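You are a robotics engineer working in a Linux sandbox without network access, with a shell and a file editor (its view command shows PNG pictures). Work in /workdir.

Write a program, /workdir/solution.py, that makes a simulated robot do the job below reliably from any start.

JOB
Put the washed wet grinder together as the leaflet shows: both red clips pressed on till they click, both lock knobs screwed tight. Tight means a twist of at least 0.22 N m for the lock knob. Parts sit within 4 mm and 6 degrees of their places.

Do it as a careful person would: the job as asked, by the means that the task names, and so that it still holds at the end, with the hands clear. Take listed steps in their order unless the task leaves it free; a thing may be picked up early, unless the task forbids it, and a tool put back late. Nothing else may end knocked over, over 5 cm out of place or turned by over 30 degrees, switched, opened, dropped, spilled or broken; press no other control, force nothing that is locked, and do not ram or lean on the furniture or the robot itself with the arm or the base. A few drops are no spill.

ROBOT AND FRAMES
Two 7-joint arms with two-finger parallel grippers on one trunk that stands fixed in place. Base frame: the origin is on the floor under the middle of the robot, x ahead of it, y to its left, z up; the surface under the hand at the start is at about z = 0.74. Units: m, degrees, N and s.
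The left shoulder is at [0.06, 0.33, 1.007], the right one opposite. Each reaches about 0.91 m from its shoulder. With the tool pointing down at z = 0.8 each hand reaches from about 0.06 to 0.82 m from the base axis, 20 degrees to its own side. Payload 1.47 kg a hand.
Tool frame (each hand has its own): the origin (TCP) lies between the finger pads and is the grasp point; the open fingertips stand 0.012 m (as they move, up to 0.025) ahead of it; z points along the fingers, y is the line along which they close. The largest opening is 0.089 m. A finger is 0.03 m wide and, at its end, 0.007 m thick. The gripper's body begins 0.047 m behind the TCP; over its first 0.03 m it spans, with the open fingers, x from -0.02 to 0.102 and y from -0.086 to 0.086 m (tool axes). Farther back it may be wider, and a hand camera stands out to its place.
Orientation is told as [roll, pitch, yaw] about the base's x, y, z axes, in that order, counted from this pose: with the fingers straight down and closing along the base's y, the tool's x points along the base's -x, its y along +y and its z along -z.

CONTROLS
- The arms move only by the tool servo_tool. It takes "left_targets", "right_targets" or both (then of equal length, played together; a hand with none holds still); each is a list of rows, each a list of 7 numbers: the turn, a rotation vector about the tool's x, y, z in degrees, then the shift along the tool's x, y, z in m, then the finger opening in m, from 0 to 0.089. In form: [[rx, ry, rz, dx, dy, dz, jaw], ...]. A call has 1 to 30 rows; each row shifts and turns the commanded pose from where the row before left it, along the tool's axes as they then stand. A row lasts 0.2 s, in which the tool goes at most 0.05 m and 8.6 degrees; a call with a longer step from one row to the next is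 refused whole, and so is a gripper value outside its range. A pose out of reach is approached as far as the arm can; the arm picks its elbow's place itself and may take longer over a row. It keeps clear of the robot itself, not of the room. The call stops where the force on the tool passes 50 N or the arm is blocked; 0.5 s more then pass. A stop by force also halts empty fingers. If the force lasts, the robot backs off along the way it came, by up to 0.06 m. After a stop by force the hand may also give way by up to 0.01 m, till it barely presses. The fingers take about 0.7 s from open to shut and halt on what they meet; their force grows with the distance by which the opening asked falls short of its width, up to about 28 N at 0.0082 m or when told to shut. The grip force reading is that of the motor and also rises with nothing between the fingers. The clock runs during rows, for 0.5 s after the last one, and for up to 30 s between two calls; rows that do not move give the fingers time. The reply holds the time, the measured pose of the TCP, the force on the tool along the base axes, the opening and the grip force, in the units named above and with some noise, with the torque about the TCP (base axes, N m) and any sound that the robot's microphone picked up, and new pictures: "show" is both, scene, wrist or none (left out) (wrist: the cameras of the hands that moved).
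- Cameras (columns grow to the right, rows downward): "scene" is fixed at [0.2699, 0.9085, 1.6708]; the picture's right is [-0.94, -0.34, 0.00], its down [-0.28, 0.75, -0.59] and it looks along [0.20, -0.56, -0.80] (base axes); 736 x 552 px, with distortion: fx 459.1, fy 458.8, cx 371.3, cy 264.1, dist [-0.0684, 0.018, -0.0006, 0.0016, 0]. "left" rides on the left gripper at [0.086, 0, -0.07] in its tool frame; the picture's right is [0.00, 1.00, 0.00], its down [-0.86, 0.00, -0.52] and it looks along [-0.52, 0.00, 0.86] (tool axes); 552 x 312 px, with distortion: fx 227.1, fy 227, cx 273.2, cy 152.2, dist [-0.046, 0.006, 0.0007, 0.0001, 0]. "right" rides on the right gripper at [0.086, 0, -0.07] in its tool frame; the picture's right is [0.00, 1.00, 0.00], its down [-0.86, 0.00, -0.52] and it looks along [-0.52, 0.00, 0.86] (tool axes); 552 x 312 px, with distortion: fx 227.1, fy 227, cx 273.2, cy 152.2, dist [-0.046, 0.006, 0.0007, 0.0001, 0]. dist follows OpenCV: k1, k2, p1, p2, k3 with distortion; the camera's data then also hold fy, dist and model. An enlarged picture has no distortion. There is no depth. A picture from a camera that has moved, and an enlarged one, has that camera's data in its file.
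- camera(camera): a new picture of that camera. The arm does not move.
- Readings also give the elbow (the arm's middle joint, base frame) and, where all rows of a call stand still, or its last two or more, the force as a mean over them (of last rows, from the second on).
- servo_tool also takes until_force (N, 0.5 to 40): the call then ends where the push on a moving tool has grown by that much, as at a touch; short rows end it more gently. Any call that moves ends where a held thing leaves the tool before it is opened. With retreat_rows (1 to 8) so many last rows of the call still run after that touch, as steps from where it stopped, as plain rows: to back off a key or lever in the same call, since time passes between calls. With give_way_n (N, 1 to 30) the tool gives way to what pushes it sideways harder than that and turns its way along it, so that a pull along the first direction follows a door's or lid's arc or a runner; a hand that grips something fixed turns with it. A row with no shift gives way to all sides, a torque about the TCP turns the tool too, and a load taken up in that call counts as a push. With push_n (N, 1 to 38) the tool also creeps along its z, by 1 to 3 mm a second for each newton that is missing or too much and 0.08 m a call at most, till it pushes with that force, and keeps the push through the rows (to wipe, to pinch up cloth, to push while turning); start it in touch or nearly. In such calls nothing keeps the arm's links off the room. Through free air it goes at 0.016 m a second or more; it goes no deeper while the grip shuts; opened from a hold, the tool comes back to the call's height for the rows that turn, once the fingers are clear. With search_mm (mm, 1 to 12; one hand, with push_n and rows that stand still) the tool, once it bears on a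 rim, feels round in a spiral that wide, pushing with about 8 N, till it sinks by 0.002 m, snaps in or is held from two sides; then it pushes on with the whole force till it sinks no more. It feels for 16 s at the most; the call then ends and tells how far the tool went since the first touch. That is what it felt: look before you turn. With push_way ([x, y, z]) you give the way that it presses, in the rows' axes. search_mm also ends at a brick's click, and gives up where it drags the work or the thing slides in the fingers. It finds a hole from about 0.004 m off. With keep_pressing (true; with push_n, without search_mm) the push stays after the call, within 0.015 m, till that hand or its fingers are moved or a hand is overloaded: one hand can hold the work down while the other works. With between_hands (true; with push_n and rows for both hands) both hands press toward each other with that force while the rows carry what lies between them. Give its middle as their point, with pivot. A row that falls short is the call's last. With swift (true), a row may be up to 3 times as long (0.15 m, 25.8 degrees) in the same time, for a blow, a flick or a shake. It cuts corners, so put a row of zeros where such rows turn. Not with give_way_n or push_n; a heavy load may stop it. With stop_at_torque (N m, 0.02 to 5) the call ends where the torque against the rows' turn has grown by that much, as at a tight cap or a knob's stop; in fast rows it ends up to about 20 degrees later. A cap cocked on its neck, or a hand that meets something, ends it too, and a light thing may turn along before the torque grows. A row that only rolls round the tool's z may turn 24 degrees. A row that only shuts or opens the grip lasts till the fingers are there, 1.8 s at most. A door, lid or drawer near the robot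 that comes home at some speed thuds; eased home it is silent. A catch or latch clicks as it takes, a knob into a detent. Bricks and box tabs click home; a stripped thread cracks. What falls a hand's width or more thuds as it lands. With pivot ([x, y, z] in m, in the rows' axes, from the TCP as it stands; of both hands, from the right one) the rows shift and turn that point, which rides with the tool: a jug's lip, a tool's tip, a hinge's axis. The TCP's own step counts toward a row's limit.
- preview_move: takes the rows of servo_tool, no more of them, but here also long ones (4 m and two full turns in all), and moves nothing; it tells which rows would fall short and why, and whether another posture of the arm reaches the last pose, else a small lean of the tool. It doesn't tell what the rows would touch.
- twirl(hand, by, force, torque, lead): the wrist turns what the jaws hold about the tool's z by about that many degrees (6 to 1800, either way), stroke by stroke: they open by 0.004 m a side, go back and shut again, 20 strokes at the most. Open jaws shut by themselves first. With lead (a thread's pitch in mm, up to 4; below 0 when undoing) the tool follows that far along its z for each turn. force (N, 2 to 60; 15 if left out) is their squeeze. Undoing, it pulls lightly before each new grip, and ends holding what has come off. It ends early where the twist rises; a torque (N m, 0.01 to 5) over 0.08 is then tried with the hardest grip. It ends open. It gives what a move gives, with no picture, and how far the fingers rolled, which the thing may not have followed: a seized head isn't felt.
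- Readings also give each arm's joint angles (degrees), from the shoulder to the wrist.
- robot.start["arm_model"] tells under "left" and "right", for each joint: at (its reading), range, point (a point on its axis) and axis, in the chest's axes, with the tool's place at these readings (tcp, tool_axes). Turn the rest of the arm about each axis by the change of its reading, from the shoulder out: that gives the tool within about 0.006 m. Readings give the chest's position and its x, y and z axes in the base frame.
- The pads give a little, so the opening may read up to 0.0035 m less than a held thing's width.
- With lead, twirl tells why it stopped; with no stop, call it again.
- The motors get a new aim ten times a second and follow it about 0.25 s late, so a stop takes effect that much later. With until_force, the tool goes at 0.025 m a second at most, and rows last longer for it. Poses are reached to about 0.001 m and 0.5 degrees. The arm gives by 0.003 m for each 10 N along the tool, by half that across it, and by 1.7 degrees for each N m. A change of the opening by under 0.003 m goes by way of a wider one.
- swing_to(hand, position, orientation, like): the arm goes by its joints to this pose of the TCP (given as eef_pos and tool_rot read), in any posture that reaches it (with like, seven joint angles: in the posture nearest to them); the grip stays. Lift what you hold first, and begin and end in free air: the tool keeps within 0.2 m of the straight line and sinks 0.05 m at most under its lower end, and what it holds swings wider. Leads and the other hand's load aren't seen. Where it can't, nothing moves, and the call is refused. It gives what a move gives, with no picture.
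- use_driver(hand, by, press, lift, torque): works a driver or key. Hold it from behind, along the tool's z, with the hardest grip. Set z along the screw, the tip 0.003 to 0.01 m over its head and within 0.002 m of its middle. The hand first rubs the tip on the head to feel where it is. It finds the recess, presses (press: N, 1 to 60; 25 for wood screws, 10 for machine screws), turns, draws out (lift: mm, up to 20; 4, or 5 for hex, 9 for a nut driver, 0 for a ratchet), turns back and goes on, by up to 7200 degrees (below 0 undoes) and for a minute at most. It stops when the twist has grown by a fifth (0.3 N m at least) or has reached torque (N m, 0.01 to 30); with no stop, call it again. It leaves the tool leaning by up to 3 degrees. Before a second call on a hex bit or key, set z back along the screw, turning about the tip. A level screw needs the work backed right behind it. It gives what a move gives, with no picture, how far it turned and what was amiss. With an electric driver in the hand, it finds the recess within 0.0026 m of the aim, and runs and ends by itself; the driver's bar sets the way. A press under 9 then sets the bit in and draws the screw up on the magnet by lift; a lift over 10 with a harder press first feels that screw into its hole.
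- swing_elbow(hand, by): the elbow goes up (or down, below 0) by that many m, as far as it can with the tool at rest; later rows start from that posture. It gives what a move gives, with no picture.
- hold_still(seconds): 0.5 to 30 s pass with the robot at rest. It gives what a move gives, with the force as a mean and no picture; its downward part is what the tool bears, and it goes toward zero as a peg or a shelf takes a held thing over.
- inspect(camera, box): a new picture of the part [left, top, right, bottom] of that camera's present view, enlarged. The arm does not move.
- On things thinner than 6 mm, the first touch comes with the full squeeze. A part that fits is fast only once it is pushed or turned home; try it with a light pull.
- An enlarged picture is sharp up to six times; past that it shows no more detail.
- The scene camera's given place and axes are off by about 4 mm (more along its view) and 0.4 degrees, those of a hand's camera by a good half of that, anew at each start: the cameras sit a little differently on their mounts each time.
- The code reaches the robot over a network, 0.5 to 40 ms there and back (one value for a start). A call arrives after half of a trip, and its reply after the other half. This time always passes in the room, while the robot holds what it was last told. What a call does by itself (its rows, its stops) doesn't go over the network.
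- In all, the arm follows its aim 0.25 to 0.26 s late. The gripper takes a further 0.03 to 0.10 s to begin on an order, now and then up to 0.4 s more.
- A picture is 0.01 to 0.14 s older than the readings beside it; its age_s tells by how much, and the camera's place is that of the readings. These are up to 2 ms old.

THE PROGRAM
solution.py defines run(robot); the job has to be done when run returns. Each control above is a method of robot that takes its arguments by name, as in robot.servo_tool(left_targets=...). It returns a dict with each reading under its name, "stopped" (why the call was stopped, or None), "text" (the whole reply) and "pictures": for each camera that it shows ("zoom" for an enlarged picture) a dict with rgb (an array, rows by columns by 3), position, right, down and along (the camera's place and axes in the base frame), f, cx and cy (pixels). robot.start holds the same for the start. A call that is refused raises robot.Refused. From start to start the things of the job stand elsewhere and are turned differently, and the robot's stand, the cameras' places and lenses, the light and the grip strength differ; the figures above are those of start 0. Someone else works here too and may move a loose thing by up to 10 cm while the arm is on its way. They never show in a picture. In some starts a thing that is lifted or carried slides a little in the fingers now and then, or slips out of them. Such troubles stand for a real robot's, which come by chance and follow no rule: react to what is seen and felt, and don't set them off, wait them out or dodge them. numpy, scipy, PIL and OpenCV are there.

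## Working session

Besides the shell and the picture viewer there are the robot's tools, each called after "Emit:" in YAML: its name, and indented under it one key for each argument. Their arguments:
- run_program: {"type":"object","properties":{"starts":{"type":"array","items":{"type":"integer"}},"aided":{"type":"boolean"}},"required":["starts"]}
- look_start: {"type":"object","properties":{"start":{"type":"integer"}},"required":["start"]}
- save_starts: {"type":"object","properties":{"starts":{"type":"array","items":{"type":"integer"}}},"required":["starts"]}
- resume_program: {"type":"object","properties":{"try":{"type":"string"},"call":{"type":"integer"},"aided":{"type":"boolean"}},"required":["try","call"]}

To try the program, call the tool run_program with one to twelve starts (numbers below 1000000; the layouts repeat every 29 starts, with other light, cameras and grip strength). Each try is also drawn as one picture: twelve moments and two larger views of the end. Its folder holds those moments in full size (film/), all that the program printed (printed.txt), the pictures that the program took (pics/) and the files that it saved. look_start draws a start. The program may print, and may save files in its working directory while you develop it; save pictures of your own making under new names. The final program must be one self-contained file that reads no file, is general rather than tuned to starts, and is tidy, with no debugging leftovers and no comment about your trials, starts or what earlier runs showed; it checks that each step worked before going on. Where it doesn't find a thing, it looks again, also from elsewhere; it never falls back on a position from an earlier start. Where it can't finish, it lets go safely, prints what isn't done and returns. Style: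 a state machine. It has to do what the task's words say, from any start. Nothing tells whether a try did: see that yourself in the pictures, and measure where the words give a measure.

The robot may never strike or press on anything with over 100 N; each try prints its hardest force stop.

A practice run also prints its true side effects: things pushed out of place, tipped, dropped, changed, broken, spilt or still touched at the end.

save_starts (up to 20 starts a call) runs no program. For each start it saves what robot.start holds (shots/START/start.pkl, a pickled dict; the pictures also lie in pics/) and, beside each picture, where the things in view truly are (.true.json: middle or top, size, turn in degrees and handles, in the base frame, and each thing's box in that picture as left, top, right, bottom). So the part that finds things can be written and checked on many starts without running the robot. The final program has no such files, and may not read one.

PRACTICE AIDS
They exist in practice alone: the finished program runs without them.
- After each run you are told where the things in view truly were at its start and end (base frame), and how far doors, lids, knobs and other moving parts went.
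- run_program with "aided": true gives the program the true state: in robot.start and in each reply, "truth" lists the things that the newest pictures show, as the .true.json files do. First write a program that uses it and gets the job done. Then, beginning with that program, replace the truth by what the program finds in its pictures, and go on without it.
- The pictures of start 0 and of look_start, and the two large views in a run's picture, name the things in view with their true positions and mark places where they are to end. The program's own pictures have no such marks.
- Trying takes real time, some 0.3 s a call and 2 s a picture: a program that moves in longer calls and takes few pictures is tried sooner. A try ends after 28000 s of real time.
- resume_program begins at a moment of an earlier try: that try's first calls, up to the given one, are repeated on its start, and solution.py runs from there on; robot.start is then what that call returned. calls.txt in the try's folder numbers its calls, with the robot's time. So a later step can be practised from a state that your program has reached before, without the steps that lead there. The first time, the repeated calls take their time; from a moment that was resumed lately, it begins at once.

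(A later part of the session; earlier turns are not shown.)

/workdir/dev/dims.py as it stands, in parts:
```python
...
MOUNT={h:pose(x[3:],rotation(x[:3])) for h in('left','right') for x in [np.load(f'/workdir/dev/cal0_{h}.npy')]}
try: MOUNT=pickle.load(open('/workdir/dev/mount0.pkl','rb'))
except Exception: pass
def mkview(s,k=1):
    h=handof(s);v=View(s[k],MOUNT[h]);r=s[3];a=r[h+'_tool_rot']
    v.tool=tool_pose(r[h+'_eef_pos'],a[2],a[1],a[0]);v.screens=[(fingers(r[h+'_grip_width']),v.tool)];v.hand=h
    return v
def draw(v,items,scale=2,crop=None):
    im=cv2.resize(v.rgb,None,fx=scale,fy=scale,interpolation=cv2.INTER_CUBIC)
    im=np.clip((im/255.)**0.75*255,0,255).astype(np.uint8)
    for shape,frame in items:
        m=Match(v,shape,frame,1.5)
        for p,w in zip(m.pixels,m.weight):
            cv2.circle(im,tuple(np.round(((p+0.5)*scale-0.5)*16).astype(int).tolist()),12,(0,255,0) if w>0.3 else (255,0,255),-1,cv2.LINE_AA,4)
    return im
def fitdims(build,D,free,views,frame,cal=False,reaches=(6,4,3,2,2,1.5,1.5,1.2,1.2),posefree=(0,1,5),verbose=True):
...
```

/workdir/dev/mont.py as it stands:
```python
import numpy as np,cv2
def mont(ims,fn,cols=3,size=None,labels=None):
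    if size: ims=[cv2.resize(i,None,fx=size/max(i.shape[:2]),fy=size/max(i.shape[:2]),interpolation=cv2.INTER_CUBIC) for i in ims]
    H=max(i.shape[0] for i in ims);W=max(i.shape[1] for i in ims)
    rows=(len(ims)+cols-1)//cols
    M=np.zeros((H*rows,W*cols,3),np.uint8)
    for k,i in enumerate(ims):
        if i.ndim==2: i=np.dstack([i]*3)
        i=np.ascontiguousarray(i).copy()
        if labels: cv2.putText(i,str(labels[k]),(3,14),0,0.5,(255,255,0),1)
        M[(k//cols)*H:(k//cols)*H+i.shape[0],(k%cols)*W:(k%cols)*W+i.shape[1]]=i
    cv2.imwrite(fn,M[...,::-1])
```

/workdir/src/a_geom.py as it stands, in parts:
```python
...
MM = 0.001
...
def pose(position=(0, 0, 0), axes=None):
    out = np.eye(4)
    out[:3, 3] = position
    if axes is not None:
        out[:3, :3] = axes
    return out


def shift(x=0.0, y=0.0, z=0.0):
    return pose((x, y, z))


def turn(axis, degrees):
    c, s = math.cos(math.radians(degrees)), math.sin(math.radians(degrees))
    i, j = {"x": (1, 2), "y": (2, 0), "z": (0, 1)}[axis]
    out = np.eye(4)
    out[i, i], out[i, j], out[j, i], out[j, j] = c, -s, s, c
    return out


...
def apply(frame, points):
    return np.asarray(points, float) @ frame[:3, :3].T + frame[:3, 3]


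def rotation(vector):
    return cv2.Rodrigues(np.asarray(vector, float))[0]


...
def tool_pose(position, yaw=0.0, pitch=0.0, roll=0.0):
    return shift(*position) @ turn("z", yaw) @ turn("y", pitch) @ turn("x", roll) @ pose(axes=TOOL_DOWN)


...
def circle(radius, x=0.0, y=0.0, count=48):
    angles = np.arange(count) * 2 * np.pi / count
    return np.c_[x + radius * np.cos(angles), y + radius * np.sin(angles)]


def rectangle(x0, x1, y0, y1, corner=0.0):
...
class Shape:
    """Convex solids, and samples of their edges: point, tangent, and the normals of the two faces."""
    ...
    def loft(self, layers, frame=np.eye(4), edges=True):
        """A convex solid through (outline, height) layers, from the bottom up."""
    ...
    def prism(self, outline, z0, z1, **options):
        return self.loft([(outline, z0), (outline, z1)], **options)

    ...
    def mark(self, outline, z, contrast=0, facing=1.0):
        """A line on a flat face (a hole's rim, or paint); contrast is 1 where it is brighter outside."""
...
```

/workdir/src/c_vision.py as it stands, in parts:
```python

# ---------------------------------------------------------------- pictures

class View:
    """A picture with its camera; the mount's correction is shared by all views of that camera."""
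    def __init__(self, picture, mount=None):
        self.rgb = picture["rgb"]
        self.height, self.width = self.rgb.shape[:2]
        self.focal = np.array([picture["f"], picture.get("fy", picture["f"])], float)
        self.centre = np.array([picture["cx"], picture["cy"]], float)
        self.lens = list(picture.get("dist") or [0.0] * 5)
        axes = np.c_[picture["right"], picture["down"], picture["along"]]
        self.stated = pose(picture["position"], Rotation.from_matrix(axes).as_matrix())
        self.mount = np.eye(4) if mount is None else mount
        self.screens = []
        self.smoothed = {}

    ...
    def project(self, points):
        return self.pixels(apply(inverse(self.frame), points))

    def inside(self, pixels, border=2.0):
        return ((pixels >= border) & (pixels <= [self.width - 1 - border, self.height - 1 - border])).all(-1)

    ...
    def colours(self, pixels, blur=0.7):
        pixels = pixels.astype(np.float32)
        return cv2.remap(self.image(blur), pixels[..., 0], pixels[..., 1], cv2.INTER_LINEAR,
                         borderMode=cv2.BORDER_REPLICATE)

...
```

View /workdir/pics/a.png

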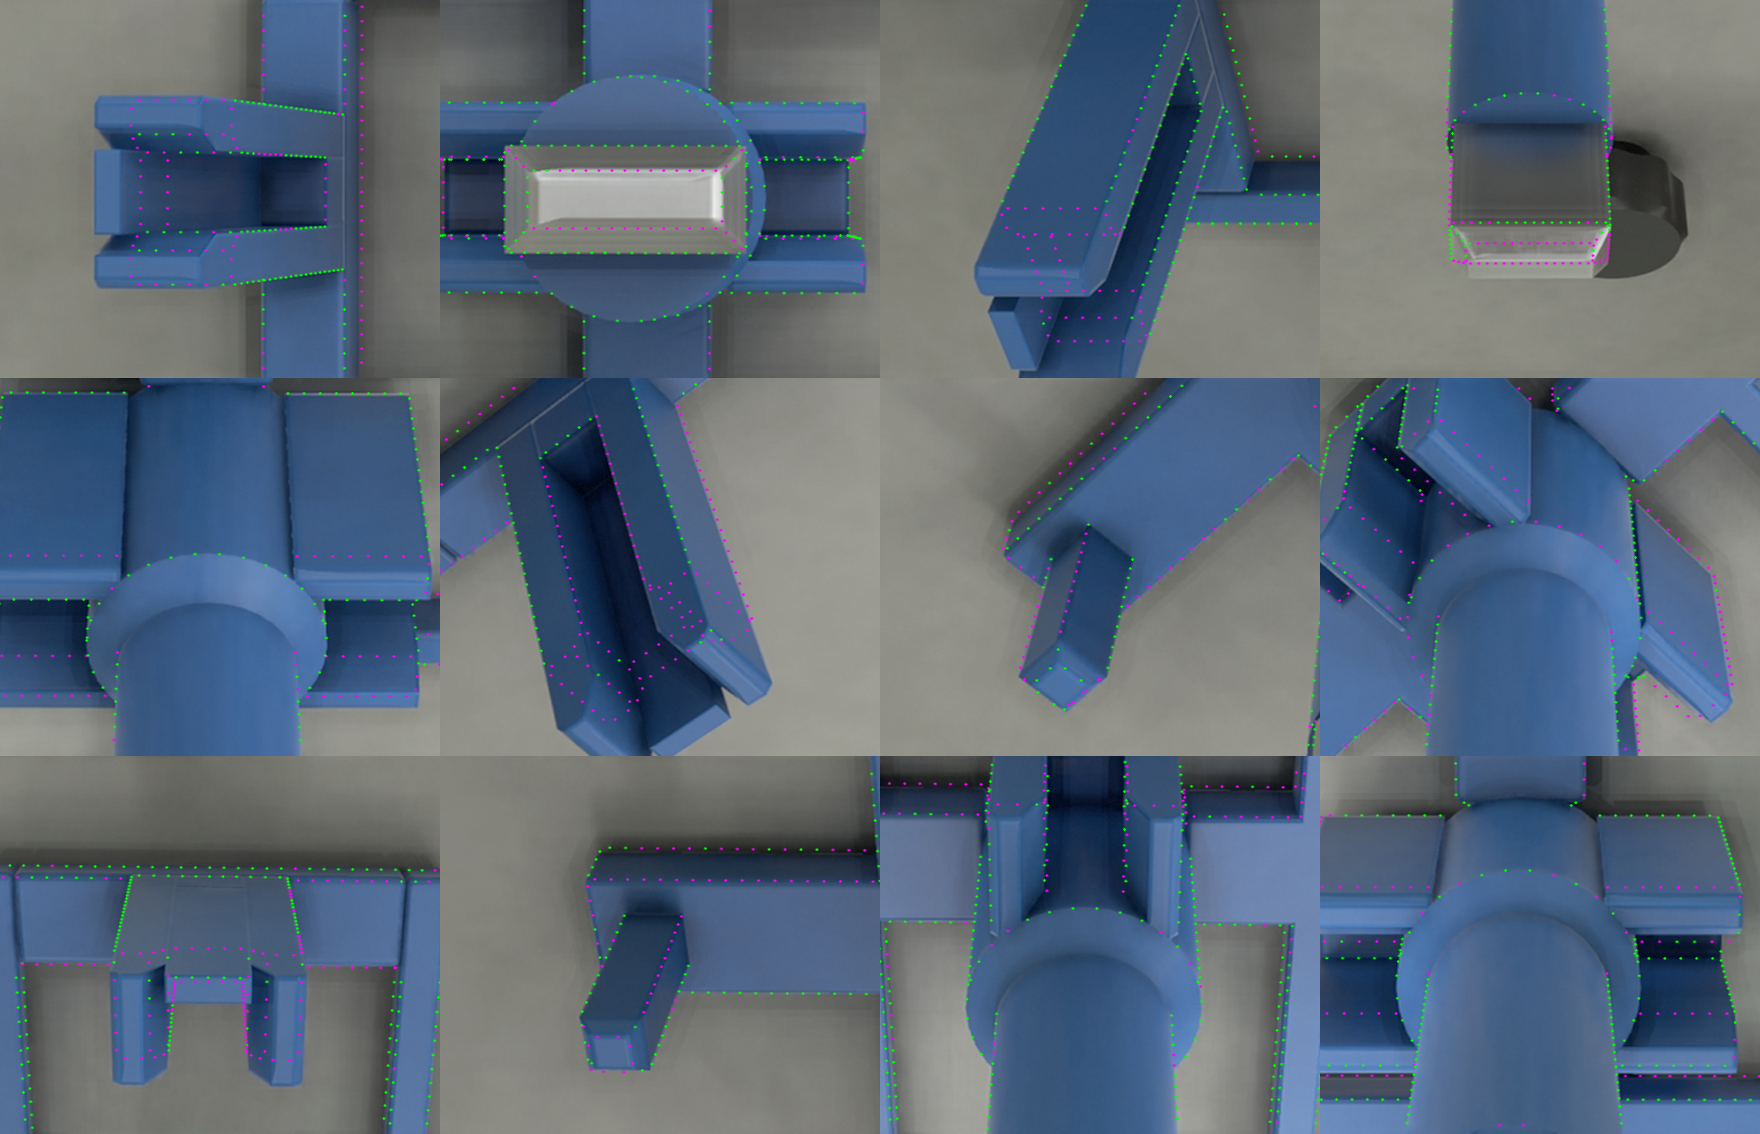

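```bash
cd /workdir; python3 - <<'EOF'
s=open('/tmp/t.py').read()
i=s.index("D=dict(x0");j=s.index("def cradle")
s=s[:i]+s[j:s.index("C=dict(")]
open('/workdir/dev/dims2.py','w').write(s)
EOF
cat > /tmp/t.py <<'EOF'
exec(open('/workdir/dev/dims2.py').read())
C={'ry0': 27, 'ry1': 32.5, 'h': 7, 'ex': 73.7, 'aw': 7.9, 'ay0': 12.6, 'p': 3.5, 'p2': 2.3, 'py': 60, 'pz': 34, 'fb': 82, 'fx1': 85, 'fi': 4.5, 'fo': 10.5, 'fi2': 7, 'fz': 58, 'fbz': 58, 'fs': 16, 'fc': 4, 'ix': 24.5, 'ii': 4.5, 'ii2': 7, 'io': 10.5, 'iz0': 5, 'iz': 40, 'hr': 13.5, 'hz': 40, 'pr': 10, 'z1': 101.5, 'z2': 115, 'tx': 9, 'ty': 4, 'tx2': 7, 'ty2': 2, 'is': 16}
V=[mkview(s) for s in S5[2:10]+S6[27:]]
MOUNT['right'][:]=pose([0.002,0.0004,-0.0024],rotation(np.radians([0.17,0.16,0.05])))
G=shift(0.3011,-0.1706,0.74)@turn('z',-81.35)
C,G=fitdims(cradle,C,list(C),V,G,cal=True,reaches=(8,6,6,4,4,3,3,2,2,2,1.5,1.5,1.5))
pickle.dump(MOUNT,open('/workdir/dev/mount0.pkl','wb'))
A=[draw(V[i+8-27],[(cradle(C),G)],1.0)[:,90:460] for i in (28,34,37,44,50)]
def rep(name,build,D,idx,G,fixed=(),S=S5,show=(0,1),**kw):
    V=[mkview(S[i]) for i in idx];print(name,end=' ')
    D,G=fitdims(build,D,[k for k in D if k not in fixed],V,G,reaches=(14,10,8,6,6,4,4,3,3,2,2,2,1.5,1.5,1.5),**kw)
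    for i in show: A.append(draw(V[i],[(build(D),G)],1.0)[:,90:460])
def stone(D):
    s=Shape(1.5);F=shift(0,0,0.028)@turn('y',90);c=lambda r,n=48:circle(r,count=n)
    s.loft([(c(D['r']-D['b']),-D['l']),(c(D['r']),-D['l']+D['b']),(c(D['r']),D['l']-D['b']),(c(D['r']-D['b']),D['l'])],F)
    s.prism(c(D['ra'],16),D['l'],D['la'],frame=F).prism(c(D['rb'],16),-D['lb'],-D['l'],frame=F)
    return s
rep('stone',stone,dict(r=28,b=1.5,l=24,ra=3.5,rb=3.5,la=32,lb=32),[10,11,12,13],shift(0.483,-0.36,0.74)@turn('z',-71),show=(0,1,2))
def knob(D):
    s=Shape(1.5)
    s.prism(circle(D['r']),D['z0'],D['z1']).prism(circle(D['r2']),0,D['z0'])
    return s
rep('knob',knob,dict(r=15.5,z0=6,z1=22,r2=10),[14,15],shift(0.351,-0.343,0.74))
def arm(D):
    s=Shape(3)
    s.prism(rectangle(D['x0'],D['x1'],-D['w'],D['w'],8),0,D['h']).prism(rectangle(D['x2'],D['x3'],-D['W'],D['W'],10),0,D['h'])
    s.spacing=MM
    s.mark(rectangle(-D['sx'],D['sx'],-D['sy'],D['sy']),D['h'],1)
    for g in(-1,1): s.mark(circle(D['hr'],D['hx'],g*D['hy'],24),D['h'],1)
    return s
rep('arm',arm,dict(x0=-22,x1=170,w=20,h=13,x2=147,x3=197,W=53,sx=9.8,sy=4.8,hr=5,hx=172,hy=33),[16,17],shift(0.594,-0.15,0.74)@turn('z',-84)@shift(-0.0875))
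def wiper(D):
    s=Shape(1.5)
    s.box(-D['a'],D['a'],-D['b'],D['b'],0,D['h'])
    s.box(-D['t'],D['t'],0,D['l'],D['z0'],D['z1'],frame=shift(D['ox']*MM,0.006)@turn('z',D['ang']))
    return s
rep('wiper',wiper,dict(a=9,b=9,h=44,t=1.7,l=30,z0=0,z1=32,ox=0,ang=-31),[18,19,20,21,22],shift(0.5415,0.696,0.74)@turn('z',-95),show=(0,1,2))
def lid(D):
    s=Shape(4)
    s.prism(circle(D['r'],count=96),D['z0'],D['z1']).mark(circle(D['ri'],count=96),D['z1'])
    s.prism(circle(D['b']),D['z1'],D['bz']).mark(circle(D['bi']),D['bz'])
    return s
rep('lid',lid,dict(r=104,ri=100,z0=5,z1=9,b=19,bi=12,bz=24),[23,24],shift(0.574,0.484,0.74))
def drum(D):
    s=Shape(4)
    s.prism(circle(D['r'],count=96),D['z0'],D['z1']).mark(circle(D['ri'],count=96),D['z1'],1)
    s.solids=[]
    s.mark(circle(D['ri2'],count=96),D['fz'])
    s.spacing=MM
    s.loft([(circle(D['pr'],count=16),D['fz']),(circle(D['pr'],count=16),D['pz']-3),(circle(D['pr']-2,count=16),D['pz'])])
    return s
rep('drum',drum,dict(r=102,ri=99,ri2=98,z0=10,z1=110,fz=25,pr=5,pz=55),[25,26],shift(0.319,0.51,0.74))
def clip(D): return Shape(1).box(-D['a'],D['a'],-D['b'],D['b'],0,D['h'])
rep('clip',clip,dict(a=8.5,b=13.5,h=18),[27,28],shift(0.3,0.287,0.74)@turn('z',-77),show=(1,))
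def bush(D): return Shape(1).prism(circle(D['r']),0,D['h']).mark(circle(D['ri']),D['h'],1)
rep('bush',bush,dict(r=11,ri=6.5,h=12),[29,30],shift(0.227,0.139,0.74),show=(1,))
def coupler(D): return Shape(1.5).loft([(circle(D['r']),0),(circle(D['r']),D['z']),(circle(D['r2']),D['h'])]).mark(rectangle(-D['s'],D['s'],-D['s'],D['s']),D['h'],1)
rep('coupler',coupler,dict(r=28,r2=25,z=12,h=16,s=7.5),[31,32],shift(0.283,0.078,0.74)@turn('z',-94),show=(1,))
mont(A,'/workdir/pics/a.png',5)
EOF
rm pics/a.png; time python3 /tmp/t.py
```

```text
{'ry0': 27.1, 'ry1': 32.57, 'h': 8.36, 'ex': 73.87, 'aw': 7.91, 'ay0': 12.89, 'p': 3.47, 'p2': 2.32, 'py': 60.39, 'pz': 35.38, 'fb': 82.59, 'fx1': 85.38, 'fi': 4.6, 'fo': 10.53, 'fi2': 7.04, 'fz': 62.66, 'fbz': 58.46, 'fs': 17.07, 'fc': 4.48, 'ix': 24.62, 'ii': 4.69, 'ii2': 7.08, 'io': 10.47, 'iz0': 6.54, 'iz': 40.97, 'hr': 13.59, 'hz': 40.96, 'pr': 10.03, 'z1': 102.93, 'z2': 117.35, 'tx': 9.05, 'ty': 4.01, 'tx2': 7.95, 'ty2': 2.96, 'is': 17.04} pose [ 301.1  -170.58  740.  ] -81.35 rms 0.429 w 0.65
mount [ 1.96  0.49 -3.83] [0.18  0.163 0.016]
stone {'r': 28.08, 'b': 0.09, 'l': 22.95, 'ra': 4.02, 'rb': 0.56, 'la': 32.35, 'lb': 32.48} pose [ 483.34 -359.81  740.  ] -70.86 rms 0.557 w 0.42
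knob {'r': 16.03, 'z0': 8.29, 'z1': 23.1, 'r2': 8.9} pose [ 350.53 -342.83  740.  ] -2.36 rms 0.704 w 0.22
arm {'x0': -21.73, 'x1': 170.01, 'w': 19.99, 'h': 13.43, 'x2': 149.18, 'x3': 199.23, 'W': 54.34, 'sx': 9.94, 'sy': 4.93, 'hr': 4.75, 'hx': 173.2, 'hy': 33.29} pose [585.21 -61.02 740.  ] -84.27 rms 0.31 w 0.81
wiper {'a': 8.74, 'b': 7.84, 'h': 43.73, 't': 1.72, 'l': 29.3, 'z0': -0.2, 'z1': 33.64, 'ox': -0.97, 'ang': -34.08} pose [542.15 695.45 740.  ] -94.54 rms 0.519 w 0.55
lid {'r': 104.16, 'ri': 104.16, 'z0': 9.6, 'z1': 9.62, 'b': 12.0, 'bi': 12.01, 'bz': 23.52} pose [574.82 484.47 740.  ] 0.14 rms 0.169 w 0.93
drum {'r': 98.89, 'ri': 98.89, 'ri2': 100.22, 'z0': 9.13, 'z1': 109.77, 'fz': 23.79, 'pr': 5.9, 'pz': 57.87} pose [319.94 511.14 740.  ] 1.89 rms 0.306 w 0.77
clip {'a': 8.33, 'b': 13.38, 'h': 17.34} pose [300.65 287.64 740.  ] -77.41 rms 0.384 w 0.69
bush {'r': 10.98, 'ri': 6.55, 'h': 11.9} pose [227.8  140.03 740.  ] 0.11 rms 0.219 w 0.9
coupler {'r': 28.06, 'r2': 25.05, 'z': 11.3, 'h': 15.57, 's': 7.22} pose [284.06  78.45 740.  ] -94.08 rms 0.324 w 0.79
real	0m40.647s
user	0m41.378s
sys	0m0.992s
```

View /workdir/pics/a.png

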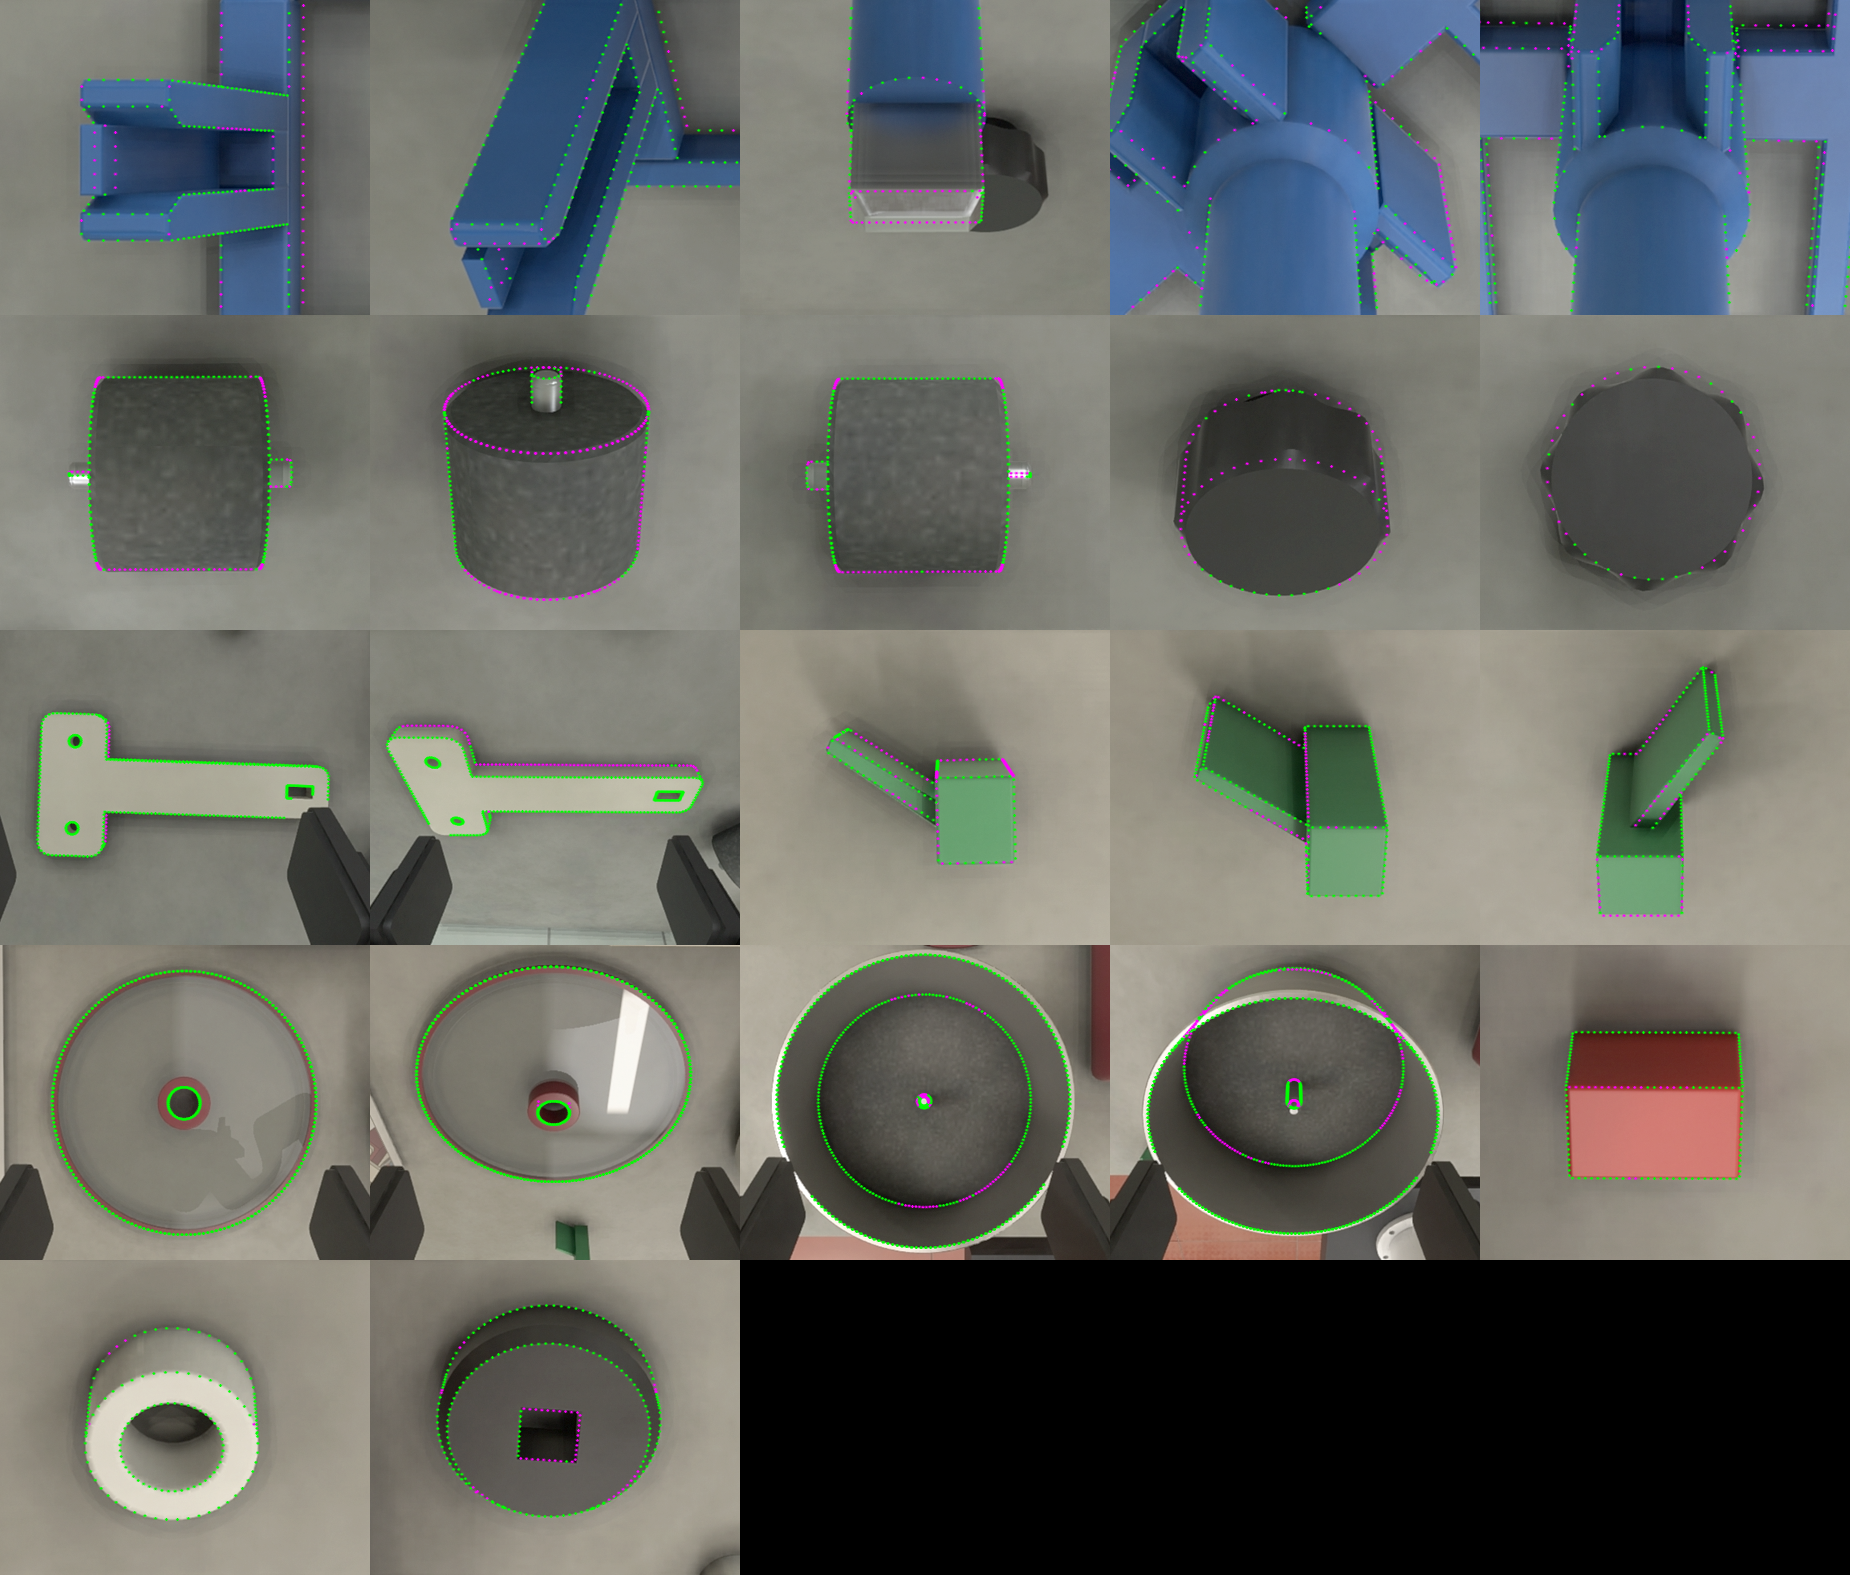

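```bash
cd /workdir; cat > /tmp/t.py <<'EOF'
exec(open('/workdir/dev/dims.py').read())
A=[]
for i,ax,off in ((0,0,0),(4,1,0),(5,1,0),(6,1,0)):
    s=S6[i];v=View(s[1],MOUNT['right']);r=s[3];a=r['left_tool_rot'];T=tool_pose(r['left_eef_pos'],a[2],a[1],a[0])
    k=2.2;u=np.arange(-110,115,1/k) if i==0 else np.arange(-100,100,1/k);z=np.arange(-200,35,1/k)
    P=np.zeros((len(z),len(u),3));P[...,ax]=u[None]*MM;P[...,2]=z[:,None]*MM
    im=v.colours(v.project(apply(T,P)),0.3);im=(255*(im/255)**0.6).astype(np.uint8).copy()
    for g in range(-200,120,20):
        c=int((g-u[0])*k);cv2.line(im,(c,0),(c,999),(0,160,255) if g else (255,0,0),1);cv2.putText(im,str(g),(c,10),0,0.3,(255,0,0))
        c=int((g-z[0])*k);cv2.line(im,(0,c),(999,c),(0,160,255) if g else (255,0,0),1);cv2.putText(im,str(g),(0,c),0,0.3,(255,0,0))
    A.append(im)
mont(A,'/workdir/pics/a.png',4)
EOF
rm pics/a.png; python3 /tmp/t.py
```

```text
(no output)
```

View /workdir/pics/a.png

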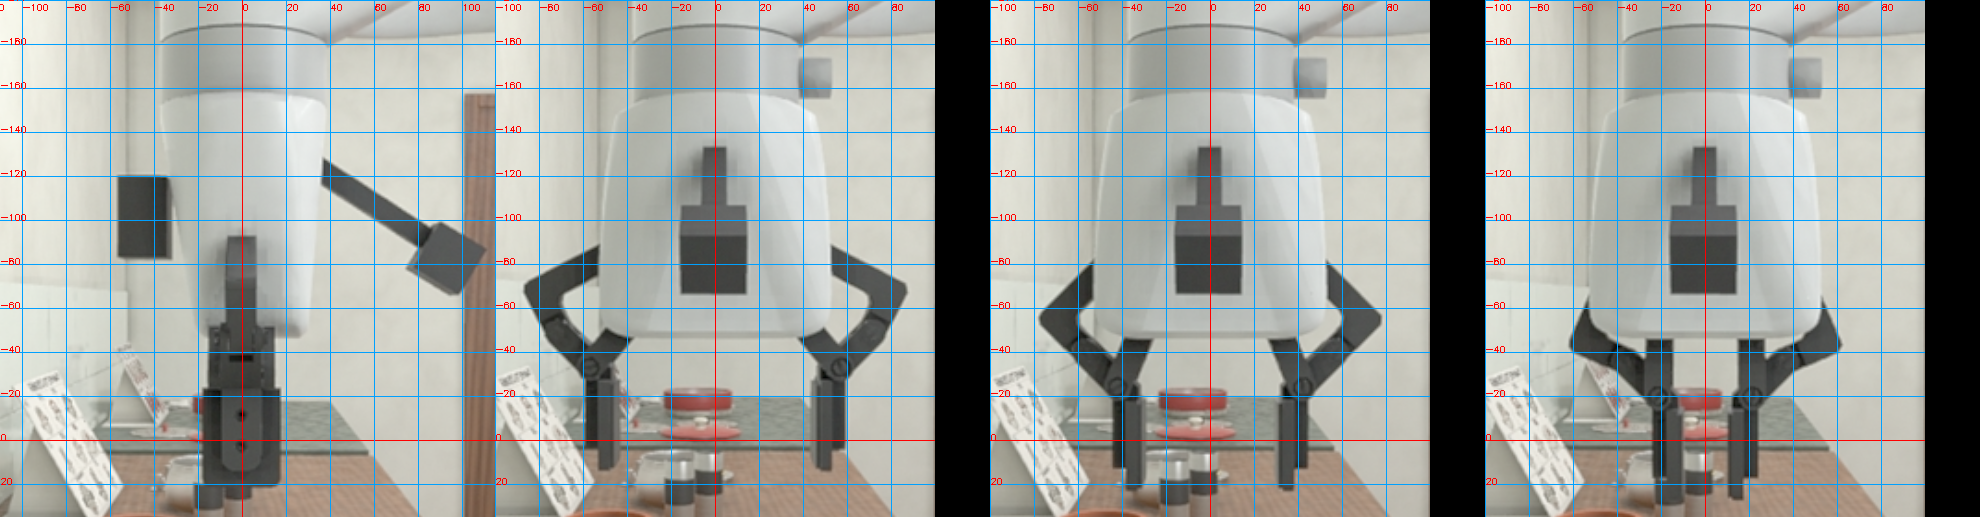

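```bash
cd /workdir; cat > /tmp/t.py <<'EOF'
exec(open('/workdir/dev/dims.py').read())
A=[]
for s,c in ((0,'scene'),(8,'scene'),(14,'scene'),(0,'right'),(8,'right'),(14,'right')):
    st=pickle.load(open(f'/workdir/shots/{s}/start.pkl','rb'));v=View(st['pictures'][c])
    k=330;x=np.arange(1.25,-0.1,-1/k);y=np.arange(1.1,-0.85,-1/k)
    P=np.zeros((len(x),len(y),3));P[...,0]=x[:,None];P[...,1]=y[None];P[...,2]=0.74
    px=v.project(P);im=(v.colours(px,0.3)*v.inside(px)[...,None]).astype(np.uint8).copy()
    for g in np.arange(-0.8,1.3,0.2):
        c_=int((y[0]-g)*k);cv2.line(im,(c_,0),(c_,999),(0,160,255),1);cv2.putText(im,f'{g:.1f}',(c_,10),0,0.35,(255,255,0))
        c_=int((x[0]-g)*k);cv2.line(im,(0,c_),(999,c_),(0,160,255),1);cv2.putText(im,f'{g:.1f}',(0,c_),0,0.35,(255,255,0))
    A.append(im)
mont(A,'/workdir/pics/a.png',3)
EOF
rm pics/a.png; python3 /tmp/t.py
```

```text
Traceback (most recent call last):
  File "/tmp/t.py", line 4, in <module>
    st=pickle.load(open(f'/workdir/shots/{s}/start.pkl','rb'));v=View(st['pictures'][c])
                                                                 ~~~~^^^^^^^^^^^^^^^^^^^
  File "<string>", line 13, in __init__
ValueError: The truth value of an array with more than one element is ambiguous. Use a.any() or a.all()
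```

View /workdir/pics/a.png

```text
The path /workdir/pics/a.png does not exist. Please provide a valid path.
```

```bash
cd /workdir; sed -i 's/self.lens = list(picture.get("dist") or \[0.0\] \* 5)/self.lens = list(picture.get("dist", [0.0] * 5))/' src/c_vision.py; python3 /tmp/t.py
```

```text
(no output)
```

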